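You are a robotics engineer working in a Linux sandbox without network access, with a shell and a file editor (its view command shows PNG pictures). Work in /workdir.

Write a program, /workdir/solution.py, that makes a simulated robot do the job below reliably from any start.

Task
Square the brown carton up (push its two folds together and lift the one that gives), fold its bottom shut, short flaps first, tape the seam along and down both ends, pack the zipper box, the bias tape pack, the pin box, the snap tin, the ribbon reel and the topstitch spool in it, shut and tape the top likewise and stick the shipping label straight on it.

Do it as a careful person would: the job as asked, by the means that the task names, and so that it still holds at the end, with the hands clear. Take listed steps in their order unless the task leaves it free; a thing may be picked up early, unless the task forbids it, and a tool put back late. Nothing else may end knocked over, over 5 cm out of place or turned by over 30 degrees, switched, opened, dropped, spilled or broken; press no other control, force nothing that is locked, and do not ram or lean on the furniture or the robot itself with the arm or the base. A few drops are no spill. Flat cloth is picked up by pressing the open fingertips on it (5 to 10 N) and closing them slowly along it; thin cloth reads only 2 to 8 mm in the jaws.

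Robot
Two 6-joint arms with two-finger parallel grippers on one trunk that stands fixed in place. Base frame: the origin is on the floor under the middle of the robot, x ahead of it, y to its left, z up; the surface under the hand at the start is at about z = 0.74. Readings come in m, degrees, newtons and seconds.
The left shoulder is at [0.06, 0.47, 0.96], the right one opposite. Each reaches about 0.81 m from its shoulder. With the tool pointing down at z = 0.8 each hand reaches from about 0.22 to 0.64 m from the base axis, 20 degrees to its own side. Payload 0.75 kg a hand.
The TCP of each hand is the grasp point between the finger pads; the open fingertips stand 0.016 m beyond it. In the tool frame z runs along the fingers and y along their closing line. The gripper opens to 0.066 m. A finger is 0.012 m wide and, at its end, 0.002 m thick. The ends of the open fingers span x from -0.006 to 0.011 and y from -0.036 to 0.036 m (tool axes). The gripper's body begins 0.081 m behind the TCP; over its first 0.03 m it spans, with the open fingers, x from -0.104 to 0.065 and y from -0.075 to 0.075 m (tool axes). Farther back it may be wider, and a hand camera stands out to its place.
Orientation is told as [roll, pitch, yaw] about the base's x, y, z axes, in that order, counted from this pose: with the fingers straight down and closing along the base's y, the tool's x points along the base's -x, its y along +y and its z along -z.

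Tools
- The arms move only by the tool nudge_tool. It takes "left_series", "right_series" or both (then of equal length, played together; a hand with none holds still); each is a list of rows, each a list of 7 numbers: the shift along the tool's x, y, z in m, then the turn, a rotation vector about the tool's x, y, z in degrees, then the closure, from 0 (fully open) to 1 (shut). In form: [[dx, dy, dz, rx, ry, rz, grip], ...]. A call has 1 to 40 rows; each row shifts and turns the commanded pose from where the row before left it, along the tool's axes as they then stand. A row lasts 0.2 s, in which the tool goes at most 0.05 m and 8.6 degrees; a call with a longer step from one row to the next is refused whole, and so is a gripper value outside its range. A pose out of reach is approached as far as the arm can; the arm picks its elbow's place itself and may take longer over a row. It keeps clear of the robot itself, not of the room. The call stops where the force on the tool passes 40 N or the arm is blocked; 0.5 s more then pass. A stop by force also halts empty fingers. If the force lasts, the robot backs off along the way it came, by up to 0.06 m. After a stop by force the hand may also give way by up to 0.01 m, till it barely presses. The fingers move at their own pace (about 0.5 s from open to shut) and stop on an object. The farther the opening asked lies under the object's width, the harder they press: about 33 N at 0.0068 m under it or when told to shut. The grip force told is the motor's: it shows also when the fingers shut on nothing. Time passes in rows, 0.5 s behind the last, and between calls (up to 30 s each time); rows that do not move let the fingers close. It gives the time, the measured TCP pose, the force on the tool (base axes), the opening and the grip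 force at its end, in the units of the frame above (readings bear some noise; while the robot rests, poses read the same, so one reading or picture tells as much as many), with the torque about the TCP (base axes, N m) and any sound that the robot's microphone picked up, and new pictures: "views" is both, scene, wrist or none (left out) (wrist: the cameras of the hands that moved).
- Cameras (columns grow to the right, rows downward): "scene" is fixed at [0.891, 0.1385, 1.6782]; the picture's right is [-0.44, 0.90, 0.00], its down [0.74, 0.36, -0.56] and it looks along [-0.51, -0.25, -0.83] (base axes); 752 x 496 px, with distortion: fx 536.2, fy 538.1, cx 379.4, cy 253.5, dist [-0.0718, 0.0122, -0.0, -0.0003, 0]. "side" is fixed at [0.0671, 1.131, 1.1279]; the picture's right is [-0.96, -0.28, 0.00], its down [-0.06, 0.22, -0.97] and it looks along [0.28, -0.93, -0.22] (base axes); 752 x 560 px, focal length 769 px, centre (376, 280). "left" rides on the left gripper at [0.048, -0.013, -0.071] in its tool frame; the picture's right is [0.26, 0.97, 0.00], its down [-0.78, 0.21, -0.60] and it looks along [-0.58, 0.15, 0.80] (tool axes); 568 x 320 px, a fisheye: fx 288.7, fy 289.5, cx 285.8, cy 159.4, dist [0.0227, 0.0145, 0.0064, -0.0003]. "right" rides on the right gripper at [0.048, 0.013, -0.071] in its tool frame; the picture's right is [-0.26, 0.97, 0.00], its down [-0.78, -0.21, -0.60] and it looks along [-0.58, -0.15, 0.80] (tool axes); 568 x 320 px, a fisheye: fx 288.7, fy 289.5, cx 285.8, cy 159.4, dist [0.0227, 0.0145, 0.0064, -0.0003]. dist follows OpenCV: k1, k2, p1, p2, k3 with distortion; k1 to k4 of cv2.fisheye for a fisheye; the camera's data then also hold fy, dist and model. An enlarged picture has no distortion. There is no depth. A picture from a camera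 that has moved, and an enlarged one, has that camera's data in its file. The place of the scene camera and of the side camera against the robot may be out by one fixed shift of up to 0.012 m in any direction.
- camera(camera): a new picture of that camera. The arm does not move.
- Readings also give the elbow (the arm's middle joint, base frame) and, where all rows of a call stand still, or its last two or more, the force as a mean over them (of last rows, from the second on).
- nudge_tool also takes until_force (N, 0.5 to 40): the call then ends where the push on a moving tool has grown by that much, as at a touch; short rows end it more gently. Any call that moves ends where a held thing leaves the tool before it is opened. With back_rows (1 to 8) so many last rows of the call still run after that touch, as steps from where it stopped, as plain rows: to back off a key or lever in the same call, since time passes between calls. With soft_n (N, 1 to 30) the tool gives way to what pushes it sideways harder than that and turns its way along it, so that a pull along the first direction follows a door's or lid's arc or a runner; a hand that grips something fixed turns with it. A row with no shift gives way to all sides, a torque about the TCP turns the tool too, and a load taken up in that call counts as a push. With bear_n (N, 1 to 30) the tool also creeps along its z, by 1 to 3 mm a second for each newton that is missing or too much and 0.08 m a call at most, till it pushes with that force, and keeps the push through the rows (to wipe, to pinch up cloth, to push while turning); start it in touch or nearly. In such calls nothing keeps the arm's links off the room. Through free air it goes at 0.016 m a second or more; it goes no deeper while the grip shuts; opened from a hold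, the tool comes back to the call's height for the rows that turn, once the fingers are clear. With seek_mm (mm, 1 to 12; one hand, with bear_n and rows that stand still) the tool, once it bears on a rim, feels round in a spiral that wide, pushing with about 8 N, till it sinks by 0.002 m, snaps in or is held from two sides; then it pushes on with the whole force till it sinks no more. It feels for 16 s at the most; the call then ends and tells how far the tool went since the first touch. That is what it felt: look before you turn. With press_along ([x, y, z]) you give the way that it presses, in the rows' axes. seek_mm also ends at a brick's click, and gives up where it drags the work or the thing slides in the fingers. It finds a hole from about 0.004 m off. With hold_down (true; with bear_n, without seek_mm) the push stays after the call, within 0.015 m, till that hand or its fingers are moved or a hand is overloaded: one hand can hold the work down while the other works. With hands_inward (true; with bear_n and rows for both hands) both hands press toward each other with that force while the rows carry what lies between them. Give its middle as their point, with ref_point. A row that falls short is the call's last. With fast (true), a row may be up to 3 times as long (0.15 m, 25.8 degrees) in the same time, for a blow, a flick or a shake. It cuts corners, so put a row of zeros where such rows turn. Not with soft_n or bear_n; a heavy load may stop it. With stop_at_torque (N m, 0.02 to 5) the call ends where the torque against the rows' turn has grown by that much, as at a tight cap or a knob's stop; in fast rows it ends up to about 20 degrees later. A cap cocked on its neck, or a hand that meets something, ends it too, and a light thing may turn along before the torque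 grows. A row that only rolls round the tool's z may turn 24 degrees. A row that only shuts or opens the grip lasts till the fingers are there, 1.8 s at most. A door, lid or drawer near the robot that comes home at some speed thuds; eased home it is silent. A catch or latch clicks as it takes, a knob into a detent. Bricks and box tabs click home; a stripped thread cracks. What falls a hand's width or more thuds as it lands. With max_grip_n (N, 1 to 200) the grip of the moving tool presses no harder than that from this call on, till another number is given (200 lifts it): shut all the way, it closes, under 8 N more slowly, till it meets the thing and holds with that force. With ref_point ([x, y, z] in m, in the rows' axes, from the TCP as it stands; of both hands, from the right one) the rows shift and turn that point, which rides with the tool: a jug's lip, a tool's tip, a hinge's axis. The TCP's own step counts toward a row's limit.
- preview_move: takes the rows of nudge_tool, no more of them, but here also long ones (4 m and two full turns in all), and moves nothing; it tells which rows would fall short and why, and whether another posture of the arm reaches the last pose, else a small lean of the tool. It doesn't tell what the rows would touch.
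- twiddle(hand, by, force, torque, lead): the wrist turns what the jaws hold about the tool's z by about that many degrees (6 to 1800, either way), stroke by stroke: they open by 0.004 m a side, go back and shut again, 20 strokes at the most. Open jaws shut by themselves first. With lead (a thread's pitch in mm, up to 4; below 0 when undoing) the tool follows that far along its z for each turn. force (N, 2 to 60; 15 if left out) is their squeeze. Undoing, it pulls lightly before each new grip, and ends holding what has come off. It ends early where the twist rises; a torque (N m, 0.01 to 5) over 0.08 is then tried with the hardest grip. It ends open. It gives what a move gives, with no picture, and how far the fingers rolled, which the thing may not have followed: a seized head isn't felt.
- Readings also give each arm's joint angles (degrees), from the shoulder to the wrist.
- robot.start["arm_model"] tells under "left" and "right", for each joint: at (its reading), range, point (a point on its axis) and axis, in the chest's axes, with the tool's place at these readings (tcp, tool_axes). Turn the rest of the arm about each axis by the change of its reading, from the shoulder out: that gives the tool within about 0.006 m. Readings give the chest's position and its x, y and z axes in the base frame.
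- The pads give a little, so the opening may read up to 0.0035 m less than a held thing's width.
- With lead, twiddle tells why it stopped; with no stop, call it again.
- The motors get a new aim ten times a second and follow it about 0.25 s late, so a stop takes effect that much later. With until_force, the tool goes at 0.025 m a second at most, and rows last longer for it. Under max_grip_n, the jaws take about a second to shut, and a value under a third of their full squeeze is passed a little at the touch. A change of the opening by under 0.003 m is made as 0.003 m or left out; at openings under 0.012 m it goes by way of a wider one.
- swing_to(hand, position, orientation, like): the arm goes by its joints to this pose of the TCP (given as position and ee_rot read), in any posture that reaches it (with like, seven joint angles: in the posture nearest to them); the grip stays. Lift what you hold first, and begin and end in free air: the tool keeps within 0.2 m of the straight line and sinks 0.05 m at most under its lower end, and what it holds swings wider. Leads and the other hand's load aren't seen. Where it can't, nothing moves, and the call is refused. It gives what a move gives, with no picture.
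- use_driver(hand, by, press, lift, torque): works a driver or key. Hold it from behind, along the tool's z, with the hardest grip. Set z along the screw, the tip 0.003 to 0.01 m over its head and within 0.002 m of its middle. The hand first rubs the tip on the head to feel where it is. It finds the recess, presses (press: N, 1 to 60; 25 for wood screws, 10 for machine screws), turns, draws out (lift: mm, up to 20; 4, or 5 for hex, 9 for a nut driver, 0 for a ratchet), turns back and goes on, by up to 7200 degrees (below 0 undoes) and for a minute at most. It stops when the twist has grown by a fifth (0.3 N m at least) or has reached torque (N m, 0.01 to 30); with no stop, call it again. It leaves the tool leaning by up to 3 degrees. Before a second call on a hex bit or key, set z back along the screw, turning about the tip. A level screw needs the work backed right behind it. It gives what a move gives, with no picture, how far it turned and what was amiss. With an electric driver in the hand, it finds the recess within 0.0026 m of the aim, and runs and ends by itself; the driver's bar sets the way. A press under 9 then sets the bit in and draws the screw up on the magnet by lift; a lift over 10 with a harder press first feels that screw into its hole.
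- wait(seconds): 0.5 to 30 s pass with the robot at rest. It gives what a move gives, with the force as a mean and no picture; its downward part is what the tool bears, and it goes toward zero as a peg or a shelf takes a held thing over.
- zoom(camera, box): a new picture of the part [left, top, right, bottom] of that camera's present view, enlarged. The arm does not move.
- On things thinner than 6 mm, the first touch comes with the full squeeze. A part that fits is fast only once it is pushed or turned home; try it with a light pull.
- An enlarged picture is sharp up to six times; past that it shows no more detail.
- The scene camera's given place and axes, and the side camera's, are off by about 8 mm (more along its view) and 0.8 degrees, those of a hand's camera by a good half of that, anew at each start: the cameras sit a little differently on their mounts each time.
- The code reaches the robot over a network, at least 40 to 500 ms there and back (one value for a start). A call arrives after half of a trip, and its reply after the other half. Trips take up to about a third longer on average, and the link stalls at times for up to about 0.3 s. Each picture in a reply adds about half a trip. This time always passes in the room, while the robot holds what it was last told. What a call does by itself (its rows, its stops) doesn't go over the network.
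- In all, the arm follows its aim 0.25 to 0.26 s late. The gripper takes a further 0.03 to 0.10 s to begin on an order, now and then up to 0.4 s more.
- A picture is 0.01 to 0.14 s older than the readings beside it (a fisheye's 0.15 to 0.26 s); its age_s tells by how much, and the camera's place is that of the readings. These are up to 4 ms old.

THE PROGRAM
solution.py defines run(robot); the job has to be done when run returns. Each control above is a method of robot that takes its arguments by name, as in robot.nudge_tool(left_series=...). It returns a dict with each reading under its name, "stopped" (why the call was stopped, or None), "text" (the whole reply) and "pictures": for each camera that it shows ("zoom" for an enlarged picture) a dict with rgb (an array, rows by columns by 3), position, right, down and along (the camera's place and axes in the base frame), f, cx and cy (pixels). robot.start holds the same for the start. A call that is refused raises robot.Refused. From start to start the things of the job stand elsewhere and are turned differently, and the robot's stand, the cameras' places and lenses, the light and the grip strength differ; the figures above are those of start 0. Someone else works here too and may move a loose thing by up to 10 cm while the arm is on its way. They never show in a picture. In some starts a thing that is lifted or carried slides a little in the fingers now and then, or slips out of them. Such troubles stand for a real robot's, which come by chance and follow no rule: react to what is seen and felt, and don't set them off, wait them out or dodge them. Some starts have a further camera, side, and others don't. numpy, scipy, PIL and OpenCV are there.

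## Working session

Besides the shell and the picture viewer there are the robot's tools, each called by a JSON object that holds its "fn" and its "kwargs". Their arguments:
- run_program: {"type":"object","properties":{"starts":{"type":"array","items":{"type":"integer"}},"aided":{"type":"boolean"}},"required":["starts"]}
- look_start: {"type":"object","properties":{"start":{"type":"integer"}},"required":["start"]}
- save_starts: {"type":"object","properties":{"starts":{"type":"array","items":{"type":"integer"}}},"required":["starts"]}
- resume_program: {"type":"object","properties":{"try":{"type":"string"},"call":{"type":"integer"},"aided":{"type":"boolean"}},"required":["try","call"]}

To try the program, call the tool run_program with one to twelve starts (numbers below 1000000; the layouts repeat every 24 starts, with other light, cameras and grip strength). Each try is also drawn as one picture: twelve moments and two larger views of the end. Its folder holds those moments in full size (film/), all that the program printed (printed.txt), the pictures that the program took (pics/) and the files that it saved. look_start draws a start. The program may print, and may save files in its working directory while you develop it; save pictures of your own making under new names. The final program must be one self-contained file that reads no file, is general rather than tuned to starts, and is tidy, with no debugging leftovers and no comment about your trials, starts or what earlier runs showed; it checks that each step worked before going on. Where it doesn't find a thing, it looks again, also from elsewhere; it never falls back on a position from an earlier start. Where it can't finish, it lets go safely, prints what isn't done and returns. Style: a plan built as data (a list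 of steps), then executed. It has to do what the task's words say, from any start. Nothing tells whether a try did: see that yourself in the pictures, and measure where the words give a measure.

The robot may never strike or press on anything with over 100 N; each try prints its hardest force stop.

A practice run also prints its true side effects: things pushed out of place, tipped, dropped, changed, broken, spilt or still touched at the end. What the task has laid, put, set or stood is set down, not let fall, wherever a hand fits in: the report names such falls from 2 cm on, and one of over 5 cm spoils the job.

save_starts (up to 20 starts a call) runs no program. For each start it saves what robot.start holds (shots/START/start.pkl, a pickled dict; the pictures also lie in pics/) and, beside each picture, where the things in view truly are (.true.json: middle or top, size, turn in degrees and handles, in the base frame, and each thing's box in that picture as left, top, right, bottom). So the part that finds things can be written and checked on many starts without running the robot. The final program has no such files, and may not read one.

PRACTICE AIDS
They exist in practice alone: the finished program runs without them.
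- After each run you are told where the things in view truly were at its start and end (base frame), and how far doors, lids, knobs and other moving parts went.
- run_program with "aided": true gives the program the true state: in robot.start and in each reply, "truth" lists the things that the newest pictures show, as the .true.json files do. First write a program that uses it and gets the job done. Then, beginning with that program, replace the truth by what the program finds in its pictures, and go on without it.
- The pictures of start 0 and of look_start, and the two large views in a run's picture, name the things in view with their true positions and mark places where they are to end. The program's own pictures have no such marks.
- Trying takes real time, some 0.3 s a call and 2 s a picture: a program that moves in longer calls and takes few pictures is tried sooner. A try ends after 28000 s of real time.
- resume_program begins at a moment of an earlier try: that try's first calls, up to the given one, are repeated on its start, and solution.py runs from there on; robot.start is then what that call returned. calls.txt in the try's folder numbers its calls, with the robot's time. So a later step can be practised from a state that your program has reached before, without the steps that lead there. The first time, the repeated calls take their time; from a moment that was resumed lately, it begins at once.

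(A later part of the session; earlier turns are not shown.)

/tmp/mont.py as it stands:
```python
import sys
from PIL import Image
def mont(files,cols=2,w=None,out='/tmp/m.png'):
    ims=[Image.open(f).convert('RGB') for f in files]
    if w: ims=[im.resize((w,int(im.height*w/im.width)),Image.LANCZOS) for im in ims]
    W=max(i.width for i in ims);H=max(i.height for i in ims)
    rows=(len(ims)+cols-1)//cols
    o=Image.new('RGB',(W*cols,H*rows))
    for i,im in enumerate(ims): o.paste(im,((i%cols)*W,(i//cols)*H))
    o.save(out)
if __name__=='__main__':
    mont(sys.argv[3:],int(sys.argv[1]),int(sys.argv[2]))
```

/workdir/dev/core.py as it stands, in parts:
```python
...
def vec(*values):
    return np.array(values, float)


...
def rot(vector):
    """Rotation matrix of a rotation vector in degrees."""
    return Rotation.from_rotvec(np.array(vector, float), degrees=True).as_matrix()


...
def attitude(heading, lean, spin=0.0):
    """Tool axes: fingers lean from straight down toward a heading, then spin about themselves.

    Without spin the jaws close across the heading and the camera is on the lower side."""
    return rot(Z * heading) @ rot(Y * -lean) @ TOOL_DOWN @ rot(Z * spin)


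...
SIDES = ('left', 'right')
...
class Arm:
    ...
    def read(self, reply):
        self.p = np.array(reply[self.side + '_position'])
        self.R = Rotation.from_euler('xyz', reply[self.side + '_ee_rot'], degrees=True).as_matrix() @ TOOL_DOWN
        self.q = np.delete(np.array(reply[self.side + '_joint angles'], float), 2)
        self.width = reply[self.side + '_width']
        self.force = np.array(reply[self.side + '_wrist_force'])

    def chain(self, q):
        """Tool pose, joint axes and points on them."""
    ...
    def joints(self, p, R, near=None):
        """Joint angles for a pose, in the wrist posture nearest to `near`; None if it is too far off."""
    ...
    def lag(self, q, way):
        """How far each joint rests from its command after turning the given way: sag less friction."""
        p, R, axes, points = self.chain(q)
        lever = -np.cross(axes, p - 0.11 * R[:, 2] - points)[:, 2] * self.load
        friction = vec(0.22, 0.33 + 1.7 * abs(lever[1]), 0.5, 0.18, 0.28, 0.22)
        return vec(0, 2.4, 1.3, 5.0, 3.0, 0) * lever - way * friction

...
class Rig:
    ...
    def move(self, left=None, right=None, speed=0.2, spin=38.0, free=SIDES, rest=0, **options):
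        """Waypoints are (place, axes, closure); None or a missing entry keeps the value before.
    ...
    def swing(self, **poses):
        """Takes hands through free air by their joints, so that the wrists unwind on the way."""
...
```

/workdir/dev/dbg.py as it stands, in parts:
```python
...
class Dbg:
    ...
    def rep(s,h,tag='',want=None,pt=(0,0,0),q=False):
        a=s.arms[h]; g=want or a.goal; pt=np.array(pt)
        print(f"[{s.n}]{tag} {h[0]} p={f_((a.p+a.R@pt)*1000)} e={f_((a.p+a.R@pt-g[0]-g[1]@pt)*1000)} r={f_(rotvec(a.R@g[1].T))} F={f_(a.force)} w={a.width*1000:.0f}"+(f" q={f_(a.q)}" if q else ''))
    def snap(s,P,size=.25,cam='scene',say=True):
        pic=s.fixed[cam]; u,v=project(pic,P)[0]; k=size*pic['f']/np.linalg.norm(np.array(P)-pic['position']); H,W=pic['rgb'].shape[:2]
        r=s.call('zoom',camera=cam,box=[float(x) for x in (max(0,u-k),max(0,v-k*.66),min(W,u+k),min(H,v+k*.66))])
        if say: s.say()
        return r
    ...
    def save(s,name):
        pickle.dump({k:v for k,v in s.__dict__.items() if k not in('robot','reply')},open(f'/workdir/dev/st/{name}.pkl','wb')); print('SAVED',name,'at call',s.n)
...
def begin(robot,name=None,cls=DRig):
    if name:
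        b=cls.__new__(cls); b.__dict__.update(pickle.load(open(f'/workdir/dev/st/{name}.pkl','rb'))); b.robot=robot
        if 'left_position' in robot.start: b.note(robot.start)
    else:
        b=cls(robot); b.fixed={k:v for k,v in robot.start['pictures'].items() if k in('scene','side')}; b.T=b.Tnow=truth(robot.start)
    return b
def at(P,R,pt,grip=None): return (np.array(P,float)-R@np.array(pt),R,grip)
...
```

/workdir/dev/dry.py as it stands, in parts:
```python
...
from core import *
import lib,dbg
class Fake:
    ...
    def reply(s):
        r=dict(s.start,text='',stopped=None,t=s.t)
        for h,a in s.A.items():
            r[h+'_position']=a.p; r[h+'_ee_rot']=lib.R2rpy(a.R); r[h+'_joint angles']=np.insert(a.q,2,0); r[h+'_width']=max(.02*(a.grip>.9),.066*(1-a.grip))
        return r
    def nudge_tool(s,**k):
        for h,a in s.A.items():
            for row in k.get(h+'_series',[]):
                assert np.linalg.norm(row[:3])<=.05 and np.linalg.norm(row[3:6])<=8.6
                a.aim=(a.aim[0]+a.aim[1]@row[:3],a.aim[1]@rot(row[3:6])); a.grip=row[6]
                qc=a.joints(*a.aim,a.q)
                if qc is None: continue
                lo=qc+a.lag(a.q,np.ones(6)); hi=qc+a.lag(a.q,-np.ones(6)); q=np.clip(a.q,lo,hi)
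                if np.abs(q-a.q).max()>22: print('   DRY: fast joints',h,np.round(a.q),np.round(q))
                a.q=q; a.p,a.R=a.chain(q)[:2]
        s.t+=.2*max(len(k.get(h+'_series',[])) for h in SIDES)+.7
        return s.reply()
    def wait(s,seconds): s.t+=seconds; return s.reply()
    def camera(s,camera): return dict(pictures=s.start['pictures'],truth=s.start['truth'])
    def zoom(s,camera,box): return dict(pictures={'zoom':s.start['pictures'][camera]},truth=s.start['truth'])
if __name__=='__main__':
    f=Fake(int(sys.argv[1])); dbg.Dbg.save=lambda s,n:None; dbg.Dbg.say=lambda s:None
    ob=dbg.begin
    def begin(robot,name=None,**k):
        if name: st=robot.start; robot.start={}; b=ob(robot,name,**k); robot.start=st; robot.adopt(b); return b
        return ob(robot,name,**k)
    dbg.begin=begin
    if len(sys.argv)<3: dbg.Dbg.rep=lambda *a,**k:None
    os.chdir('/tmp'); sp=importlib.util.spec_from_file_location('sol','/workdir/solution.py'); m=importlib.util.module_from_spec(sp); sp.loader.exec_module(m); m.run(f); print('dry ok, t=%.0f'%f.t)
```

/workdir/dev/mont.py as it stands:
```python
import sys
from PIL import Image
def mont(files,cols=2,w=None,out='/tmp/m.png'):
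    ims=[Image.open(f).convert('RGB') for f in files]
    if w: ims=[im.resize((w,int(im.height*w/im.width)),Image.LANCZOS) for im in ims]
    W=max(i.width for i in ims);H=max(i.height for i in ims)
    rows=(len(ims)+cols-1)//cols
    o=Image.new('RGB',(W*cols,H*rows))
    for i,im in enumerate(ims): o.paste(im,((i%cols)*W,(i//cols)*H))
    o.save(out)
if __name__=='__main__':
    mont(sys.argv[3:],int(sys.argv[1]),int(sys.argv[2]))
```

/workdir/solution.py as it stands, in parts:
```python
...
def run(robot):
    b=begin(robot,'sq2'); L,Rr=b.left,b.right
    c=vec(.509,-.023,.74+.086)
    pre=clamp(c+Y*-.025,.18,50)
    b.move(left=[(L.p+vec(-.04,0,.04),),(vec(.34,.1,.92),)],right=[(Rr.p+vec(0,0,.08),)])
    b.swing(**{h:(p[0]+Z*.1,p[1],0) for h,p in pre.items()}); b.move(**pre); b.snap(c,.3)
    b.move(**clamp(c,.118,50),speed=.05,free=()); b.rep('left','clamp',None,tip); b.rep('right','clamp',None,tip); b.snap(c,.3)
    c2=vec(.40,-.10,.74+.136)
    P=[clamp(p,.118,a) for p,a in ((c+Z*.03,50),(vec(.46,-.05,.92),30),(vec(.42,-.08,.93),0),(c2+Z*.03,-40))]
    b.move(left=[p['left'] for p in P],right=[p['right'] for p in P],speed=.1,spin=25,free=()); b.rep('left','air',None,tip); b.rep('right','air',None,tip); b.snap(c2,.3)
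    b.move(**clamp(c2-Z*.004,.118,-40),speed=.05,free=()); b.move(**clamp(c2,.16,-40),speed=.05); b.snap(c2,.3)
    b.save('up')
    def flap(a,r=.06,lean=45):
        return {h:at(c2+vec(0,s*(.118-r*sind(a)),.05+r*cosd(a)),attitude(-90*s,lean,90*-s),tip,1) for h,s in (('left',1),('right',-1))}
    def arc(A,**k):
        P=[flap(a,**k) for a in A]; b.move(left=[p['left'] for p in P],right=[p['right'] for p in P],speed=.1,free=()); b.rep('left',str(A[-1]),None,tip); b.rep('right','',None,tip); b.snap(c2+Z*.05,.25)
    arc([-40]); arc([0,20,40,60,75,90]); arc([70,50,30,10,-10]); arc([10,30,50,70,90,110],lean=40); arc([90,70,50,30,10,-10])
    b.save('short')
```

{"fn": "resume_program", "kwargs": {"try": "025_start23", "call": 40, "aided": true}}

```text
start 23: the program ran to its end; ended at 137 s after 22 calls; force stops 0; side effects: none; picture: runs/031_start23/film.png
truly, at the start (base frame, m): brown carton middle [0.477, -0.055, 0.742], turned -90.0 degrees; zipper box middle [0.337, 0.163, 0.754], turned -59.0 degrees; brown carton inside top [0.432, -0.055, 0.828], turned -90.0 degrees; bias tape pack middle [0.474, 0.132, 0.751], turned 70.0 degrees; pin box middle [0.558, 0.334, 0.752], turned 9.0 degrees; snap tin middle [0.445, 0.342, 0.755], turned 91.0 degrees; ribbon reel middle [0.467, 0.267, 0.754], turned 104.0 degrees; topstitch spool middle [0.377, 0.316, 0.768], turned 40.0 degrees; shipping label middle [0.672, 0.21, 0.815], turned -90.0 degrees; brown carton left bottom flap middle [0.387, -0.02, 0.749], turned to 0.0 degrees (shut 90.0, open 0.0); brown carton front bottom flap middle [0.383, -0.055, 0.742], turned to 0.0 degrees (shut 90.0, open 0.0); brown carton back bottom flap middle [0.383, -0.225, 0.752], turned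 to 0.0 degrees (shut 90.0, open 0.0); brown carton left wall middle [0.477, -0.02, 0.749], turned to 2.0 degrees (shut 90.0, open 0.0); brown carton right bottom flap middle [0.387, -0.26, 0.745], turned to -0.0 degrees (shut 90.0, open 0.0); brown carton back wall middle [0.477, -0.225, 0.752], turned to 178.0 degrees (shut 90.0, open 0.0); brown carton right wall middle [0.477, -0.26, 0.745], turned to 2.0 degrees (shut 90.0, open 0.0)
truly, at the end (base frame, m): brown carton middle [0.549, 0.035, 0.754], turned -114.0 degrees; zipper box middle [0.337, 0.163, 0.754], turned -59.0 degrees; brown carton inside top [0.505, 0.045, 0.84], turned -114.0 degrees; bias tape pack middle [0.486, 0.193, 0.751], turned 81.0 degrees; pin box middle [0.558, 0.334, 0.752], turned 9.0 degrees; snap tin middle [0.445, 0.342, 0.755], turned 91.0 degrees; ribbon reel middle [0.467, 0.267, 0.754], turned 104.0 degrees; topstitch spool middle [0.377, 0.316, 0.768], turned 40.0 degrees; shipping label middle [0.672, 0.21, 0.815], turned -90.0 degrees; brown carton back bottom flap middle [0.404, -0.064, 0.839], turned to 1.3 degrees (shut 90.0, open 0.0); brown carton left bottom flap middle [0.485, 0.113, 0.811], turned to 0.1 degrees (shut 90.0, open 0.0); brown carton back wall middle [0.489, -0.102, 0.84], turned to 145.4 degrees (shut 90.0, open 0.0); brown carton right wall middle [0.471, -0.144, 0.783], turned to 34.6 degrees (shut 90.0, open 0.0); brown carton right bottom flap middle [0.389, -0.107, 0.783], turned to 0.2 degrees (shut 90.0, open 0.0); brown carton front bottom flap middle [0.463, 0.073, 0.755], turned to 1.5 degrees (shut 90.0, open 0.0); brown carton left wall middle [0.568, 0.077, 0.811], turned to 34.6 degrees (shut 90.0, open 0.0)
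truly, parts that move: brown carton left bottom flap turns from 90 (shut) to 0 (open) degrees: 0 at the start, -1.4 to 1.1 on the way, 0.1 at the end; brown carton front bottom flap turns from 90 (shut) to 0 (open) degrees: 0 at the start, 0 to 2.5 on the way, 1.5 at the end; brown carton back bottom flap turns from 90 (shut) to 0 (open) degrees: 0 at the start, -2.3 to 1.3 on the way, 1.3 at the end; brown carton left wall turns from 90 (shut) to 0 (open) degrees: 2 at the start, 2 to 77.5 on the way, 34.6 at the end; brown carton right bottom flap turns from 90 (shut) to 0 (open) degrees: -0 at the start, -0 to 0.2 on the way, 0.2 at the end; brown carton back wall turns from 90 (shut) to 0 (open) degrees: 178 at the start, 102.5 to 178 on the way, 145.4 at the end; brown carton right wall turns from 90 (shut) to 0 (open) degrees: 2 at the start, 2 to 77.5 on the way, 34.6 at the end; brown carton right top flap turns from 90 (shut) to 0 (open) degrees: -0 at the start, -0 to -0 on the way, 0 at the end
   [45] T carton(586,-1,751 yaw -111.0 tilt 4)  bb=-1 fb=2 lb=-1 lw=70 rb=0 rt=0 rw=70
[46]clamp l p=511,96,825 e=2,1,-1 r=0,0,1 F=-3,3,2 w=66
[46]clamp r p=511,-144,823 e=2,-3,-3 r=0,0,0 F=-3,-3,1 w=66
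   [47] T carton(593,3,779 yaw -102.0 tilt 15)  bb=-1 fb=1 lb=1 lw=46 rb=0 rw=46
[48]air l p=401,17,905 e=1,-1,-1 r=0,0,0 F=-3,1,1 w=66
[48]air r p=401,-219,905 e=1,-1,-1 r=0,0,0 F=-4,0,1 w=66
   [49] T carton(544,18,754 yaw -108.0 tilt 6)  bb=0 fb=1 lb=1 lw=45 rb=0 rt=0 rw=45
   [52] T carton(549,35,754 yaw -114.0 tilt 6)  bb=1 fb=1 lb=0 lw=34 rb=0 rw=34
SAVED up at call 52
[53]-40 l p=401,57,972 e=1,1,0 r=0,0,0 F=4,-3,0 w=0
[53] r p=400,-258,973 e=0,-1,1 r=0,0,0 F=5,1,0 w=0
   [54] T carton(549,35,754 yaw -114.0 tilt 6)  bb=1 fb=1 lb=0 lw=34 rb=0 rw=34
[55]90 l p=401,-41,925 e=1,1,-1 r=0,0,0 F=1,0,1 w=0
[55] r p=399,-158,928 e=-1,0,2 r=0,0,0 F=0,0,1 w=0
   [56] T carton(549,35,754 yaw -114.0 tilt 6)  bb=1 bt=0 fb=1 lb=0 rb=0 rw=34
[57]-10 l p=401,29,985 e=1,0,0 r=0,0,0 F=4,-4,0 w=0
[57] r p=400,-229,985 e=0,0,0 r=0,0,0 F=4,2,0 w=0
   [58] T carton(549,35,754 yaw -114.0 tilt 6)  bb=1 fb=1 lb=0 lw=34 rb=0 rw=34
[59]110 l p=401,-37,903 e=1,1,-2 r=0,0,0 F=1,-1,2 w=0
[59] r p=401,-162,907 e=1,0,2 r=0,0,0 F=0,1,2 w=0
   [60] T carton(549,35,754 yaw -114.0 tilt 6)  bb=1 bt=0 fb=1 lb=0 rb=0 rw=34
[61]-10 l p=400,29,986 e=0,0,0 r=0,0,0 F=4,-2,0 w=0
[61] r p=400,-228,987 e=0,0,2 r=0,0,0 F=5,1,0 w=0
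   [62] T carton(549,35,754 yaw -114.0 tilt 6)  bb=1 fb=1 lb=0 lw=34 rb=0 rw=34
SAVED short at call 62
```

```bash
cd /workdir; python3 dev/mont.py 2 700 $(ls runs/031_start23/pics/*zoom.png | tail -9 | head -4)
```

```text
(no output)
```

View /tmp/m.png

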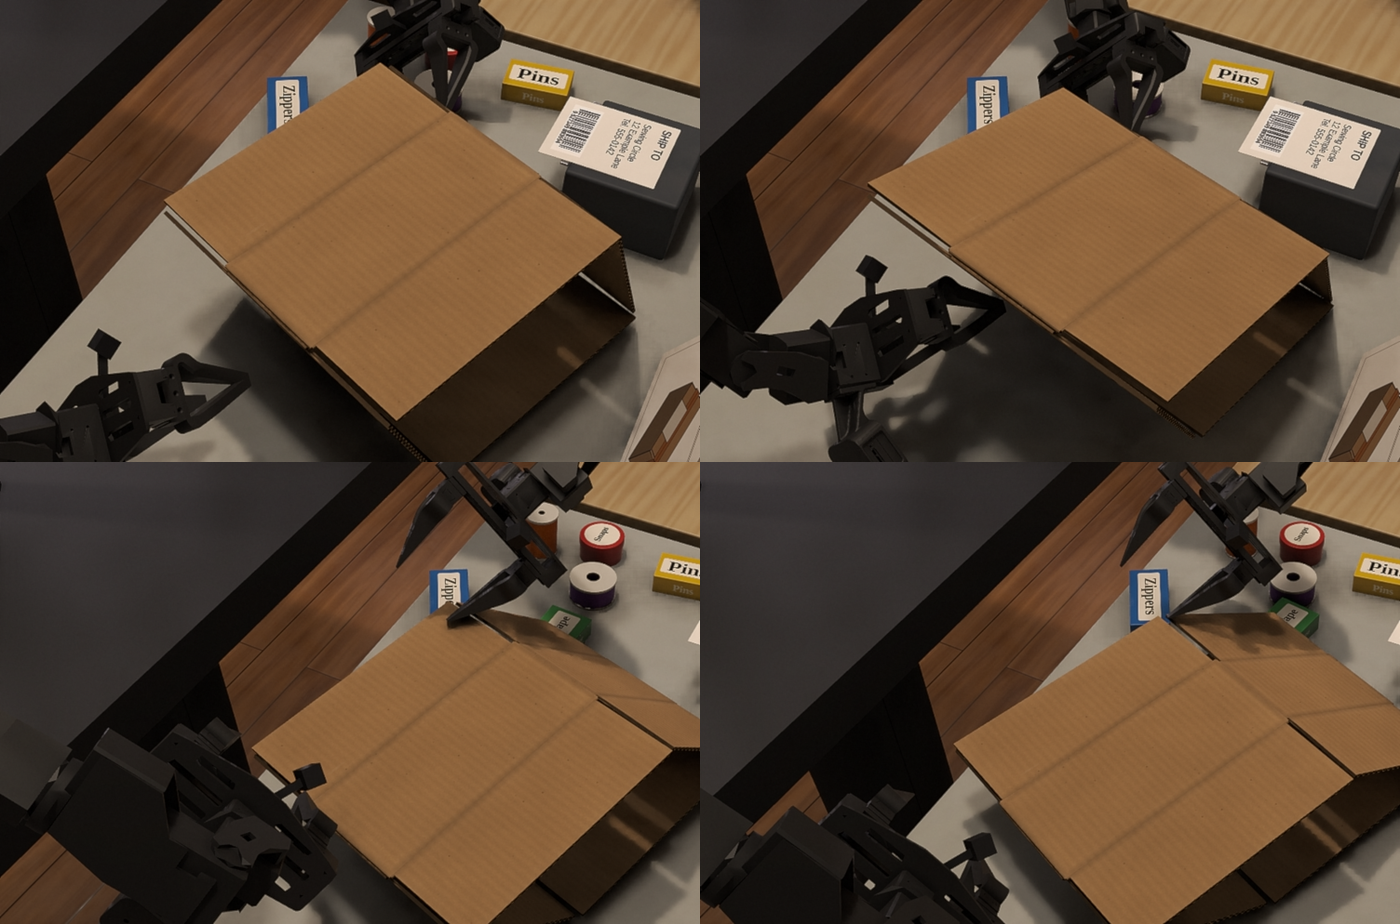

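```bash
cd /workdir && cat > dev/geom.py <<'EOF'
import numpy as np
def grid(x,y,z,s=.012):
    g=[np.linspace(a,b,max(2,int((b-a)/s)+1)) for a,b in (x,y,z)]
    P=np.stack(np.meshgrid(*g),-1).reshape(-1,3)
    on=np.zeros(len(P),bool)
    for i,(a,b) in enumerate((x,y,z)): on|=np.isclose(P[:,i],a)|np.isclose(P[:,i],b)
    return P[on]
FIX={'rail':grid((-.03,.03),(-.075,.075),(-.111,-.081)),'d405':grid((-.11,-.03),(-.024,.024),(-.15,-.098)),
     'cube':grid((.04,.066),(-.026,.026),(-.09,-.062)),'body':grid((-.035,.035),(-.04,.04),(-.22,-.111),.02)}
def fingers(w):
    P=[]
    for d in np.arange(0,.098,.008):
        for s in (1,-1):
            for x in (max(-.03,-.006-.4*d),min(.03,.011+.4*d)):
                P.append((x,s*w/2,.016-d))
            P.append((.002,s*(w/2+.003+min(.035,.47*d)),.016-d))
    P=np.array(P); return {'tip':P[P[:,2]>-.005],'finger':P[P[:,2]<=-.005]}
def cloud(a,q,w):
    p,R,ax,pts=a.chain(q); out={k:p+v@R.T for k,v in {**FIX,**fingers(w)}.items()}
    out['fore']=np.linspace(pts[2],pts[3],12); return out
RAD={'fore':.035}
def sdf(P,c,R,h):
    d=np.abs((P-c)@R)-h; return np.linalg.norm(np.maximum(d,0),axis=1)+np.minimum(d.max(1),0)
OBST={}
BASE={'table':(np.array([.7,0,.64]),np.eye(3),np.array([.5,1,.1])),'robot':(np.array([-.04,0,.63]),np.eye(3),np.array([.2,.6,.2]))}
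EOF
python3 - <<'EOF'
s=open('/workdir/dev/dry.py').read()
s=s.replace("import lib,dbg","import lib,dbg,geom\nfrom scipy.spatial import cKDTree")
a=s.index("    def nudge_tool"); b=s.index("    def wait")
s=s[:a]+'''    def nudge_tool(s,**k):
        n=max(len(k.get(h+'_series',[])) for h in SIDES); worst={}; s.n=getattr(s,'n',0)+1
        for i in range(n):
            for h,a in s.A.items():
                if h+'_series' not in k: continue
                row=k[h+'_series'][i]
                assert np.linalg.norm(row[:3])<=.05 and np.linalg.norm(row[3:6])<=8.6
                a.aim=(a.aim[0]+a.aim[1]@row[:3],a.aim[1]@rot(row[3:6])); a.grip=row[6]
                qc=a.joints(*a.aim,a.q)
                if qc is None: continue
                lo=qc+a.lag(a.q,np.ones(6)); hi=qc+a.lag(a.q,-np.ones(6)); q=np.clip(a.q,lo,hi)
                if np.abs(q-a.q).max()>22: print('   DRY: fast joints',h,np.round(a.q),np.round(q))
                a.q=q; a.p,a.R=a.chain(q)[:2]
            C={h:geom.cloud(a,a.q,.066*(1-a.grip)) for h,a in s.A.items()}
            for h in SIDES:
                if h+'_series' not in k: continue
                for part,P in C[h].items():
                    for name,box in {**geom.BASE,**geom.OBST}.items():
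                        d=geom.sdf(P,*box).min()-geom.RAD.get(part,0); key=f'{h[0]}.{part}/{name}'
                        if d<(0 if part=='tip' else .004 if part=='finger' else .015): worst[key]=min(worst.get(key,(9,)),(d,i))
            d=cKDTree(np.vstack(list(C['left'].values()))).query(np.vstack(list(C['right'].values())))[0].min()
            if d<.035: worst['hands']=min(worst.get('hands',(9,)),(d,i))
        if worst:
            import traceback; ln=[f.lineno for f in traceback.extract_stack() if f.filename.endswith('solution.py')]
            print('   near',ln,' '.join(f'{k}={d*1000:.0f}@{i}/{n}' for k,(d,i) in worst.items()))
        s.t+=.2*n+.7
        return s.reply()
'''+s[b:]
open('/workdir/dev/dry.py','w').write(s)
s=open('/workdir/dev/dbg.py').read()
s+='''
import geom
def obst(**boxes):
    """obst(name=(centre,half[,R]) or None)"""
    for k,v in boxes.items():
        if v is None: geom.OBST.pop(k,None)
        else: geom.OBST[k]=(np.array(v[0],float),v[2] if len(v)>2 else np.eye(3),np.array(v[1],float))
'''
open('/workdir/dev/dbg.py','w').write(s)
s=open('/workdir/solution.py').read()
s=s.replace("    pre=clamp","    obst(tube=(c+Y*-.02,(.135,.14,.087)))\n    pre=clamp")
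open('/workdir/solution.py','w').write(s)
EOF
python3 dev/dry.py 23 | head; sed -n 1,60p runs/024_start23/printed.txt | tail -25; ls runs/024_start23 runs/025_start23
```

```text
   near [16] l.rail/table=8@0/9 l.tip/table=-9@0/9 l.finger/table=-0@0/9
   near [17] l.finger/tube=-1@30/40 l.tip/tube=-10@31/40
   near [18] r.tip/tube=-49@8/9 r.cube/tube=-24@8/9 r.finger/tube=-37@8/9 l.tip/tube=-9@8/9 l.finger/tube=3@8/9 r.rail/tube=13@8/9
   near [21] l.tip/tube=-32@20/21 l.finger/tube=-25@20/21 r.rail/tube=13@0/21 r.cube/tube=-24@0/21 r.tip/tube=-49@0/21 r.finger/tube=-37@0/21 l.cube/tube=12@2/21 l.rail/tube=-4@20/21
   near [22] l.rail/tube=-24@3/4 l.tip/tube=-61@3/4 l.finger/tube=-58@3/4 l.cube/tube=4@3/4 l.body/tube=11@3/4
   near [22] l.rail/tube=-16@0/5 l.cube/tube=5@0/5 l.tip/tube=-61@0/5 l.finger/tube=-54@0/5
   near [28, 27] l.rail/tube=11@0/17 l.tip/tube=-30@0/17 l.finger/tube=-21@0/17
   near [28, 27] l.tip/tube=-9@11/12 l.finger/tube=2@11/12 r.tip/tube=-9@11/12
dry ok, t=40
[2]table l p=326,-79,737 e=0,-4,3 r=-1,0,0 F=0,1,1 w=0
[6]settled l p=325,-71,742 e=-1,4,-4 r=0,0,0 F=0,-1,1 w=0
[7]in l p=360,-83,740 e=0,-8,9 r=-1,0,0 F=-3,6,8 w=0
   [8] T carton(497,-61,742 yaw -93.0 tilt 0)  bb=0 fb=0 lb=0 lw=2 rb=0 rw=2
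[10]table r p=446,-364,740 e=0,0,4 r=0,0,0 F=-10,-4,15 w=64
[12]arc25 r p=444,-322,801 e=-4,-1,-5 r=0,1,0 F=1,-1,-4 w=66
[12] l p=364,-83,740 e=4,-8,9 r=-1,0,0 F=-1,2,6 w=0
   [13] T carton(498,-55,742 yaw -92.0 tilt 0)  bb=0 fb=0 lb=-1 lw=24 rb=0 rw=24
[14]arc45 r p=447,-292,846 e=-3,-3,-5 r=0,0,0 F=0,-1,-4 w=66
[14] l p=365,-83,740 e=4,-8,9 r=-1,0,0 F=-2,2,6 w=0
   [15] T carton(499,-54,742 yaw -91.0 tilt 0)  bb=0 fb=0 lb=-1 rb=0 rt=0 rw=42
[16]arc5 r p=443,-336,752 e=-4,0,-1 r=0,0,0 F=-3,0,2 w=66
[16] l p=365,-83,740 e=4,-8,9 r=-1,0,0 F=-2,2,8 w=0
   [17] T carton(499,-54,742 yaw -91.0 tilt 0)  bb=0 fb=0 lb=-1 lw=10 rb=0 rw=10
[18]arc65 r p=451,-248,879 e=-1,-3,-4 r=0,0,0 F=1,-2,-4 w=66
[18] l p=366,-82,740 e=6,-7,9 r=-1,-1,0 F=0,1,7 w=0
   [19] T carton(500,-52,742 yaw -91.0 tilt 0)  bb=0 fb=0 lb=-1 rb=0 rt=0 rw=62
[20]arc92 r p=454,-174,896 e=-2,-1,-1 r=0,0,0 F=-5,-3,0 w=66
[20] l p=366,-82,740 e=6,-7,9 r=-1,-1,0 F=0,2,8 w=0
   [21] T carton(500,-52,742 yaw -91.0 tilt 0)  bb=0 fb=0 lb=-1 rb=0 rt=0 rw=91
[22]arc40 r p=447,-299,839 e=-2,0,-2 r=0,0,0 F=2,0,1 w=66
[22] l p=366,-82,740 e=6,-7,9 r=-1,-1,0 F=-1,3,8 w=0
   [23] T carton(500,-52,742 yaw -91.0 tilt 0)  bb=0 fb=0 lb=-1 lw=39 rb=0 rw=39
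SAVED sq at call 23
runs/024_start23:
calls.txt
film
film.png
pics
printed.txt
solution.py

runs/025_start23:
calls.txt
film
film.png
pics
printed.txt
solution.py
```

```bash
cd /workdir && cat > solution.py <<'EOF'
import sys
sys.path.insert(0,'/workdir/dev')
from dbg import *
tip=vec(0,0,.016)
def clamp(c,half,alpha,beta=40):
    out={}
    for h,s in (('left',1),('right',-1)):
        R=rot(Y*-alpha)@attitude(-90*s,90-beta,180)
        out[h]=at(c+Y*s*half,R,tip,0)
    return out
def run(robot):
    b=begin(robot,'sq2'); L,Rr=b.left,b.right
    c=vec(.509,-.028,.74+.086)
    obst(tube=(c+Y*-.015,(.135,.14,.087)))
    pre=clamp(c+Y*-.02,.175,50)
    b.move(left=[(L.p+vec(-.05,0,.03),),(vec(.28,.05,.9),),(vec(.32,.25,.95),)],right=[(Rr.p+vec(0,-.03,.05),)])
    b.swing(**{h:(p[0]+Z*.1+Y*(.08 if h=='left' else -.05),p[1],0) for h,p in pre.items()}); b.move(**pre); b.snap(c,.3)
    b.move(**clamp(c,.116,50),speed=.05,free=()); b.rep('left','clamp',None,tip); b.rep('right','clamp',None,tip); b.snap(c,.3)
    obst(tube=None)
    c2=vec(.40,-.10,.74+.136)
    P=[clamp(p,.116,a) for p,a in ((c+Z*.03,50),(vec(.46,-.05,.92),30),(vec(.42,-.08,.93),0),(c2+Z*.03,-40))]
    b.move(left=[p['left'] for p in P],right=[p['right'] for p in P],speed=.1,spin=25,free=()); b.rep('left','air',None,tip); b.rep('right','air',None,tip); b.snap(c2,.3)
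    obst(tube=(c2,(.089,.124,.135)))
    b.move(**clamp(c2-Z*.004,.116,-40),speed=.05,free=()); b.move(**clamp(c2,.18,-40),speed=.05); b.snap(c2,.3)
    b.save('up')
EOF
python3 dev/dry.py 23
```

```text
   near [16] l.rail/robot=6@2/13
   near [18] r.tip/tube=-46@7/8 l.tip/tube=-16@7/8 r.cube/tube=-22@7/8 r.finger/tube=-34@7/8 l.cube/tube=8@7/8 l.finger/tube=-4@7/8
   near [24] l.cube/tube=9@0/4 l.tip/tube=-15@0/4 l.finger/tube=-3@0/4 r.cube/tube=9@0/4 r.tip/tube=-15@0/4 r.finger/tube=-3@0/4
   near [24] l.tip/tube=-6@0/7 r.tip/tube=-6@0/7
dry ok, t=26
```

{"fn": "resume_program", "kwargs": {"try": "025_start23", "call": 40, "aided": true}}

```text
start 23: the program ran to its end; ended at 120 s after 12 calls; force stops 0; side effects: parcel back is still touched; picture: runs/032_start23/film.png
truly, at the start (base frame, m): brown carton middle [0.477, -0.055, 0.742], turned -90.0 degrees; zipper box middle [0.337, 0.163, 0.754], turned -59.0 degrees; brown carton inside top [0.432, -0.055, 0.828], turned -90.0 degrees; bias tape pack middle [0.474, 0.132, 0.751], turned 70.0 degrees; pin box middle [0.558, 0.334, 0.752], turned 9.0 degrees; snap tin middle [0.445, 0.342, 0.755], turned 91.0 degrees; ribbon reel middle [0.467, 0.267, 0.754], turned 104.0 degrees; topstitch spool middle [0.377, 0.316, 0.768], turned 40.0 degrees; shipping label middle [0.672, 0.21, 0.815], turned -90.0 degrees; brown carton left bottom flap middle [0.387, -0.02, 0.749], turned to 0.0 degrees (shut 90.0, open 0.0); brown carton front bottom flap middle [0.383, -0.055, 0.742], turned to 0.0 degrees (shut 90.0, open 0.0); brown carton back bottom flap middle [0.383, -0.225, 0.752], turned to 0.0 degrees (shut 90.0, open 0.0); brown carton left wall middle [0.477, -0.02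, 0.749], turned to 2.0 degrees (shut 90.0, open 0.0); brown carton right bottom flap middle [0.387, -0.26, 0.745], turned to -0.0 degrees (shut 90.0, open 0.0); brown carton back wall middle [0.477, -0.225, 0.752], turned to 178.0 degrees (shut 90.0, open 0.0); brown carton right wall middle [0.477, -0.26, 0.745], turned to 2.0 degrees (shut 90.0, open 0.0)
truly, at the end (base frame, m): brown carton middle [0.457, -0.084, 0.742], turned -90.0 degrees; zipper box middle [0.337, 0.163, 0.754], turned -59.0 degrees; brown carton inside top [0.413, -0.084, 0.828], turned -90.0 degrees; bias tape pack middle [0.472, 0.162, 0.751], turned 80.0 degrees; pin box middle [0.558, 0.334, 0.752], turned 9.0 degrees; snap tin middle [0.445, 0.342, 0.755], turned 91.0 degrees; ribbon reel middle [0.467, 0.267, 0.754], turned 104.0 degrees; topstitch spool middle [0.377, 0.316, 0.768], turned 40.0 degrees; shipping label middle [0.672, 0.21, 0.815], turned -90.0 degrees; brown carton back bottom flap middle [0.363, -0.223, 0.843], turned to 0.2 degrees (shut 90.0, open 0.0); brown carton right bottom flap middle [0.367, -0.274, 0.791], turned to 0.9 degrees (shut 90.0, open 0.0); brown carton back wall middle [0.457, -0.223, 0.843], turned to 144.9 degrees (shut 90.0, open 0.0); brown carton right wall middle [0.457, -0.275, 0.791], turned to 35.1 degrees (shut 90.0, open 0.0); brown carton left bottom flap middle [0.368, -0.033, 0.794], turned to 1.0 degrees (shut 90.0, open 0.0); brown carton left wall middle [0.457, -0.033, 0.794], turned to 35.1 degrees (shut 90.0, open 0.0); brown carton back top flap middle [0.551, -0.224, 0.844], turned to -0.6 degrees (shut 90.0, open 0.0)
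truly, parts that move: brown carton left bottom flap turns from 90 (shut) to 0 (open) degrees: 0 at the start, -0.9 to 1.3 on the way, 1 at the end; brown carton front bottom flap turns from 90 (shut) to 0 (open) degrees: 0 at the start, 0 to 1.2 on the way, 1.2 at the end; brown carton back bottom flap turns from 90 (shut) to 0 (open) degrees: 0 at the start, 0 to 0.2 on the way, 0.2 at the end; brown carton left wall turns from 90 (shut) to 0 (open) degrees: 2 at the start, 2 to 92.4 on the way, 35.1 at the end; brown carton right bottom flap turns from 90 (shut) to 0 (open) degrees: -0 at the start, -0 to 0.9 on the way, 0.9 at the end; brown carton back wall turns from 90 (shut) to 0 (open) degrees: 178 at the start, 87.6 to 178 on the way, 144.9 at the end; brown carton right wall turns from 90 (shut) to 0 (open) degrees: 2 at the start, 2 to 92.4 on the way, 35.1 at the end; brown carton right top flap turns from 90 (shut) to 0 (open) degrees: -0 at the start, -0 to -0 on the way, -0 at the end
   [45] T carton(509,-23,742 yaw -90.0 tilt 0)  lb=0 lt=1 lw=77 rb=0 rt=0 rw=77
[46]clamp l p=520,107,816 e=11,19,-10 r=1,0,2 F=-4,18,1 w=66
[46]clamp r p=523,-168,820 e=14,-24,-6 r=-1,0,-3 F=-3,-18,2 w=66
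   [47] T carton(518,-32,742 yaw -90.0 tilt 0)  lb=0 lt=1 lw=92 rb=0 rt=0 rw=92
[48]air l p=401,17,903 e=1,1,-3 r=0,0,0 F=-3,2,1 w=66
[48]air r p=401,-217,906 e=1,-1,0 r=0,0,0 F=-4,-1,1 w=66
   [49] T carton(456,-99,742 yaw -89.0 tilt 0)  bb=0 bt=0 lb=1 lw=49 rb=0 rw=49
   [52] T carton(457,-84,742 yaw -90.0 tilt 0)  bb=0 bt=0 lb=1 lw=35 rb=0 rw=35
SAVED up at call 52
```

```bash
cd /workdir && python3 dev/mont.py 2 700 $(ls runs/032_start23/pics/*zoom.png | tail -4) && cp /tmp/m.png /tmp/m1.png; ls runs/032_start23/film
```

```text
00_92s.png
01_92s.png
02_105s.png
03_105s.png
04_105s.png
05_110s.png
06_110s.png
07_116s.png
08_116s.png
09_116s.png
10_120s.png
11_120s.png
```

View /tmp/m1.png

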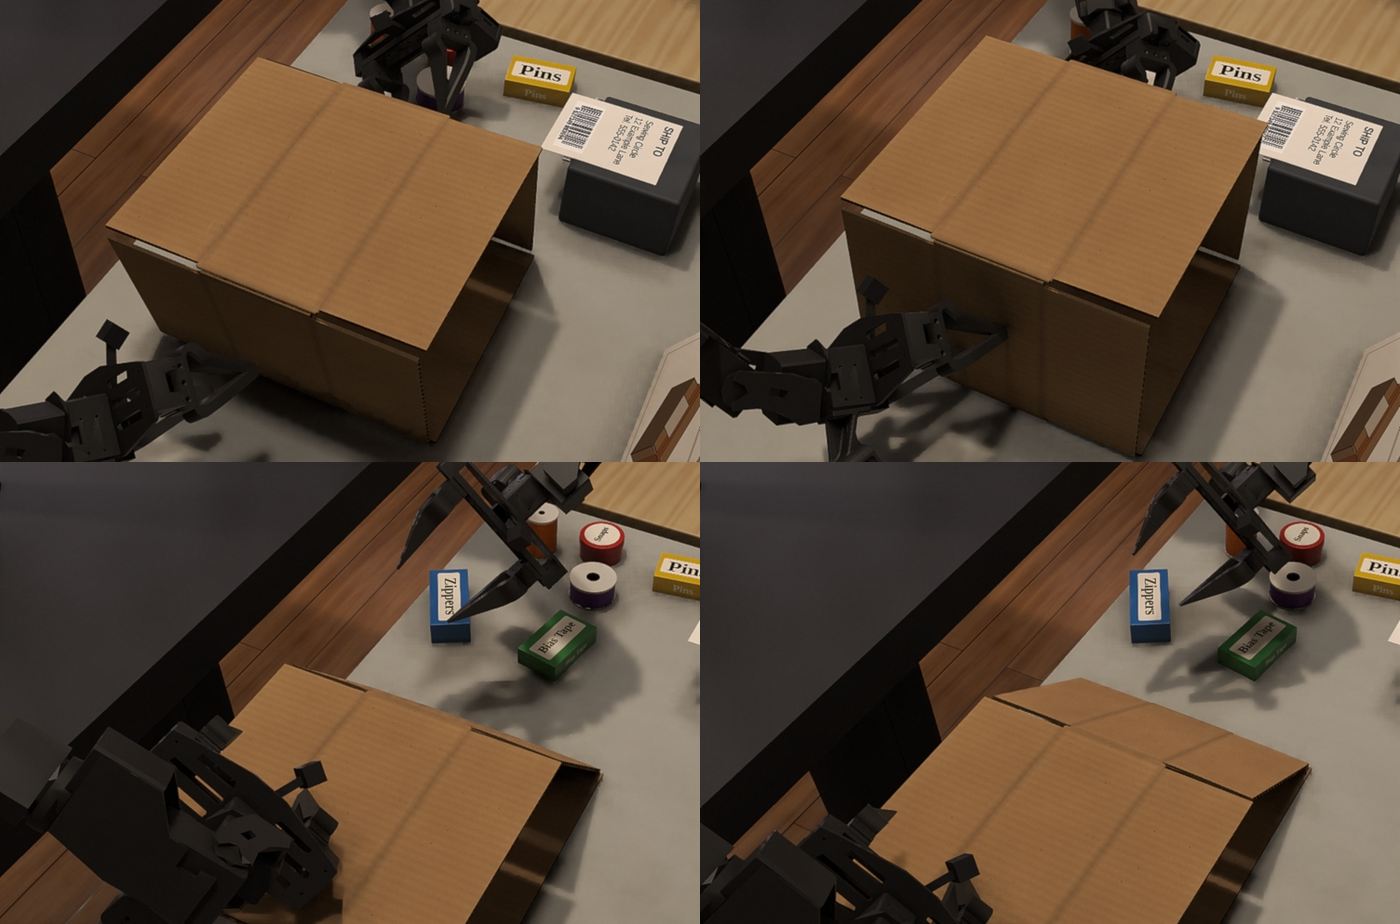

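```bash
cd /workdir && python3 - <<'EOF'
s=open('solution.py').read()
a=s.index("    b.move(**clamp(c,.116,50)")
s=s[:a]+'''    obst(tube=None); print(b.fixed.keys()); b.save('pre')
    c=c+vec(.004,-.003,.005); H=.125
    def go(p,a,half=H,**k):
        b.move(**clamp(p,half,a),speed=.05,spin=20,free=()); b.rep('left',str(a),None,tip); b.rep('right','',None,tip); b.snap(p,.3)
    go(c,50); go(c+Z*.015,50); go(c+Z*.04,50); go(c+vec(-.02,-.02,.07),40); go(c+vec(-.05,-.03,.09),25); go(vec(.42,-.08,.93),0); go(vec(.41,-.09,.92),-20); go(vec(.4,-.1,.9),-40)
'''
open('solution.py','w').write(s)
EOF
python3 dev/dry.py 23
```

```text
   near [16] l.rail/robot=6@2/13
dict_keys(['scene', 'side'])
dry ok, t=28
```

{"fn": "resume_program", "kwargs": {"try": "025_start23", "call": 40, "aided": true}}

```text
start 23: the program ran to its end; ended at 125 s after 21 calls; force stops 0; side effects: parcel back is still touched; picture: runs/033_start23/film.png
truly, at the start (base frame, m): brown carton middle [0.477, -0.055, 0.742], turned -90.0 degrees; zipper box middle [0.337, 0.163, 0.754], turned -59.0 degrees; brown carton inside top [0.432, -0.055, 0.828], turned -90.0 degrees; bias tape pack middle [0.474, 0.132, 0.751], turned 70.0 degrees; pin box middle [0.558, 0.334, 0.752], turned 9.0 degrees; snap tin middle [0.445, 0.342, 0.755], turned 91.0 degrees; ribbon reel middle [0.467, 0.267, 0.754], turned 104.0 degrees; topstitch spool middle [0.377, 0.316, 0.768], turned 40.0 degrees; shipping label middle [0.672, 0.21, 0.815], turned -90.0 degrees; brown carton left bottom flap middle [0.387, -0.02, 0.749], turned to 0.0 degrees (shut 90.0, open 0.0); brown carton front bottom flap middle [0.383, -0.055, 0.742], turned to 0.0 degrees (shut 90.0, open 0.0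); brown carton back bottom flap middle [0.383, -0.225, 0.752], turned to 0.0 degrees (shut 90.0, open 0.0); brown carton left wall middle [0.477, -0.02, 0.749], turned to 2.0 degrees (shut 90.0, open 0.0); brown carton right bottom flap middle [0.387, -0.26, 0.745], turned to -0.0 degrees (shut 90.0, open 0.0); brown carton back wall middle [0.477, -0.225, 0.752], turned to 178.0 degrees (shut 90.0, open 0.0); brown carton right wall middle [0.477, -0.26, 0.745], turned to 2.0 degrees (shut 90.0, open 0.0)
truly, at the end (base frame, m): brown carton middle [0.425, 0.01, 0.742], turned -88.0 degrees; zipper box middle [0.333, 0.18, 0.754], turned -63.0 degrees; brown carton inside top [0.381, 0.008, 0.828], turned -88.0 degrees; bias tape pack middle [0.467, 0.176, 0.751], turned 81.0 degrees; pin box middle [0.558, 0.334, 0.752], turned 9.0 degrees; snap tin middle [0.445, 0.342, 0.755], turned 91.0 degrees; ribbon reel middle [0.467, 0.267, 0.754], turned 104.0 degrees; topstitch spool middle [0.377, 0.316, 0.768], turned 40.0 degrees; shipping label middle [0.672, 0.21, 0.815], turned -90.0 degrees; brown carton left wall middle [0.423, 0.077, 0.81], turned to 50.0 degrees (shut 90.0, open 0.0); brown carton right wall middle [0.432, -0.166, 0.808], turned to 50.0 degrees (shut 90.0, open 0.0); brown carton left bottom flap middle [0.333, 0.074, 0.81], turned to -0.3 degrees (shut 90.0, open 0.0); brown carton right bottom flap middle [0.342, -0.169, 0.808], turned to 1.1 degrees (shut 90.0, open 0.0); brown carton back wall middle [0.429, -0.099, 0.876], turned to 130.0 degrees (shut 90.0, open 0.0); brown carton left top flap middle [0.513, 0.079, 0.809], turned to 1.2 degrees (shut 90.0, open 0.0); brown carton back bottom flap middle [0.336, -0.103, 0.876], turned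 to 0.1 degrees (shut 90.0, open 0.0)
truly, parts that move: brown carton left bottom flap turns from 90 (shut) to 0 (open) degrees: 0 at the start, -0.9 to 0 on the way, -0.3 at the end; brown carton front bottom flap turns from 90 (shut) to 0 (open) degrees: 0 at the start, 0 to 1.2 on the way, 1.2 at the end; brown carton back bottom flap turns from 90 (shut) to 0 (open) degrees: 0 at the start, 0 to 0.1 on the way, 0.1 at the end; brown carton left wall turns from 90 (shut) to 0 (open) degrees: 2 at the start, 2 to 91.1 on the way, 50 at the end; brown carton right bottom flap turns from 90 (shut) to 0 (open) degrees: -0 at the start, -0 to 1.1 on the way, 1.1 at the end; brown carton back wall turns from 90 (shut) to 0 (open) degrees: 178 at the start, 88.9 to 178 on the way, 130 at the end; brown carton right wall turns from 90 (shut) to 0 (open) degrees: 2 at the start, 2 to 91.1 on the way, 50 at the end; brown carton right top flap turns from 90 (shut) to 0 (open) degrees: -0 at the start, -0 to -0 on the way, -0 at the end
   [45] T carton(509,-23,742 yaw -90.0 tilt 0)  lb=0 lt=1 lw=77 rb=0 rt=0 rw=77
dict_keys(['scene', 'side'])
SAVED pre at call 45
[46]50 l p=520,105,825 e=7,11,-6 r=1,1,2 F=-4,12,2 w=66
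[46] r p=522,-170,827 e=9,-14,-4 r=0,0,-2 F=-2,-12,2 w=66
   [47] T carton(519,-32,742 yaw -88.0 tilt 0)  lb=0 lt=1 lw=90 rb=0 rt=0 rw=90
[48]50 l p=519,106,838 e=6,12,-8 r=1,0,1 F=3,7,-3 w=66
[48] r p=521,-170,839 e=8,-14,-7 r=0,0,-2 F=3,-9,-3 w=66
   [49] T carton(518,-32,742 yaw -88.0 tilt 0)  lb=0 lt=1 lw=91 rb=0 rt=0 rw=91
[50]50 l p=519,106,863 e=6,12,-8 r=1,0,1 F=2,7,-2 w=66
[50] r p=520,-170,864 e=7,-14,-7 r=-1,1,-3 F=5,-9,-3 w=66
   [51] T carton(518,-33,742 yaw -88.0 tilt 0)  lb=0 lt=1 lw=91 rb=0 rt=0 rw=91
[52]40 l p=503,85,898 e=10,11,-3 r=1,0,1 F=1,9,-2 w=66
[52] r p=499,-187,895 e=6,-11,-6 r=-1,0,-2 F=4,-8,-2 w=66
   [53] T carton(511,-46,742 yaw -90.0 tilt 0)  lb=0 lt=1 lw=87 rb=0 rt=0 rw=87
[54]25 l p=468,69,919 e=5,5,-2 r=0,-1,1 F=-1,4,-2 w=66
[54] r p=467,-191,917 e=4,-5,-4 r=0,0,-1 F=1,-4,-3 w=66
   [55] T carton(470,-6,756 yaw -88.0 tilt 5)  bb=0 lb=0 lt=1 lw=66 rb=0 rt=0 rw=66
[56]0 l p=421,45,929 e=1,0,-1 r=0,0,0 F=-4,3,0 w=66
[56] r p=421,-205,928 e=1,0,-2 r=0,0,0 F=-2,0,-2 w=66
   [57] T carton(432,-6,742 yaw -87.0 tilt 0)  bb=0 lb=0 lt=1 lw=66 rb=1 rw=66
[58]-20 l p=411,36,919 e=1,1,-1 r=0,0,0 F=-3,2,0 w=66
[58] r p=411,-215,918 e=1,0,-2 r=0,0,0 F=-4,0,1 w=66
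   [59] T carton(432,-6,742 yaw -87.0 tilt 0)  bb=0 lb=0 lt=1 lw=66 rb=1 rw=66
[60]-40 l p=401,25,899 e=1,0,-1 r=0,0,0 F=-4,2,1 w=66
[60] r p=401,-225,900 e=1,0,0 r=0,0,0 F=-4,-1,2 w=66
   [61] T carton(425,10,742 yaw -88.0 tilt 0)  bb=0 lb=0 lt=1 lw=50 rb=1 rw=50
```

```bash
cd /workdir && cat > solution.py <<'EOF'
import sys
sys.path.insert(0,'/workdir/dev')
from dbg import *
tip=vec(0,0,.016)
def clamp(c,half,alpha,beta=40):
    out={}
    for h,s in (('left',1),('right',-1)):
        R=rot(Y*-alpha)@attitude(-90*s,90-beta,180)
        out[h]=at(c+Y*s*half,R,tip,0)
    return out
def run(robot):
    b=begin(robot,'pre'); L,Rr=b.left,b.right
    c=vec(.513,-.031,.82)
    def rep(t): b.rep('left',t,None,tip); b.rep('right','',None,tip)
    def go(p,a,half,snap=True,**k):
        b.move(**clamp(p,half,a),speed=.05,spin=20,free=(),rest=2); rep(str(half))
        if snap: b.snap(p,.3)
    go(c,50,.135,False); go(c,50,.114); b.snap(c+Y*.12,.1,'side',False); go(c+Z*.015,50,.114); go(c+Z*.03,50,.114); go(c,50,.114); go(c,50,.15)
    b.move(**clamp(c+Z*.03,.2,50))
    t=b.T['brown carton']; c=np.array(t['centre'])*vec(1,1,0)+Z*.84
    obst(tube=(c*vec(1,1,0)+Z*.826,(.135,.125,.087)))
    def pinch(p,lean,g,half=.122): return {h:(p+Y*s*half,attitude(0,lean,180),g) for h,s in (('left',1),('right',-1))}
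    P=c+X*-.112
    b.swing(**pinch(P+vec(-.05,0,.12),55,0,.25)); b.move(**pinch(P+vec(-.06,0,.04),55,0)); b.snap(c,.3); obst(tube=None)
    b.move(**pinch(P,55,0),speed=.08); b.move(**pinch(P,55,1),rest=4,free=()); rep('pinched'); b.snap(c,.3); b.save('pinched')
    for d,l in ((vec(0,0,.03),50),(vec(0,0,.08),35),(vec(0,0,.13),15),(vec(0,-.02,.17),0),(vec(0,-.02,.20),0)):
        b.move(**pinch(P+d,l,1),speed=.08,spin=20,rest=2,free=()); rep(str(l)); b.snap(c+Z*.05,.3)
EOF
python3 dev/dry.py 23
```

```text
   near [24] r.tip/tube=-21@9/40 r.finger/tube=-10@9/40
dry ok, t=37
```

```bash
cd /workdir && sed -i 's/b.move(\*\*clamp(c+Z\*.03,.2,50))/b.move(**clamp(c+vec(-.06,0,.12),.24,40))/' solution.py && python3 dev/dry.py 23
```

```text
dry ok, t=36
```

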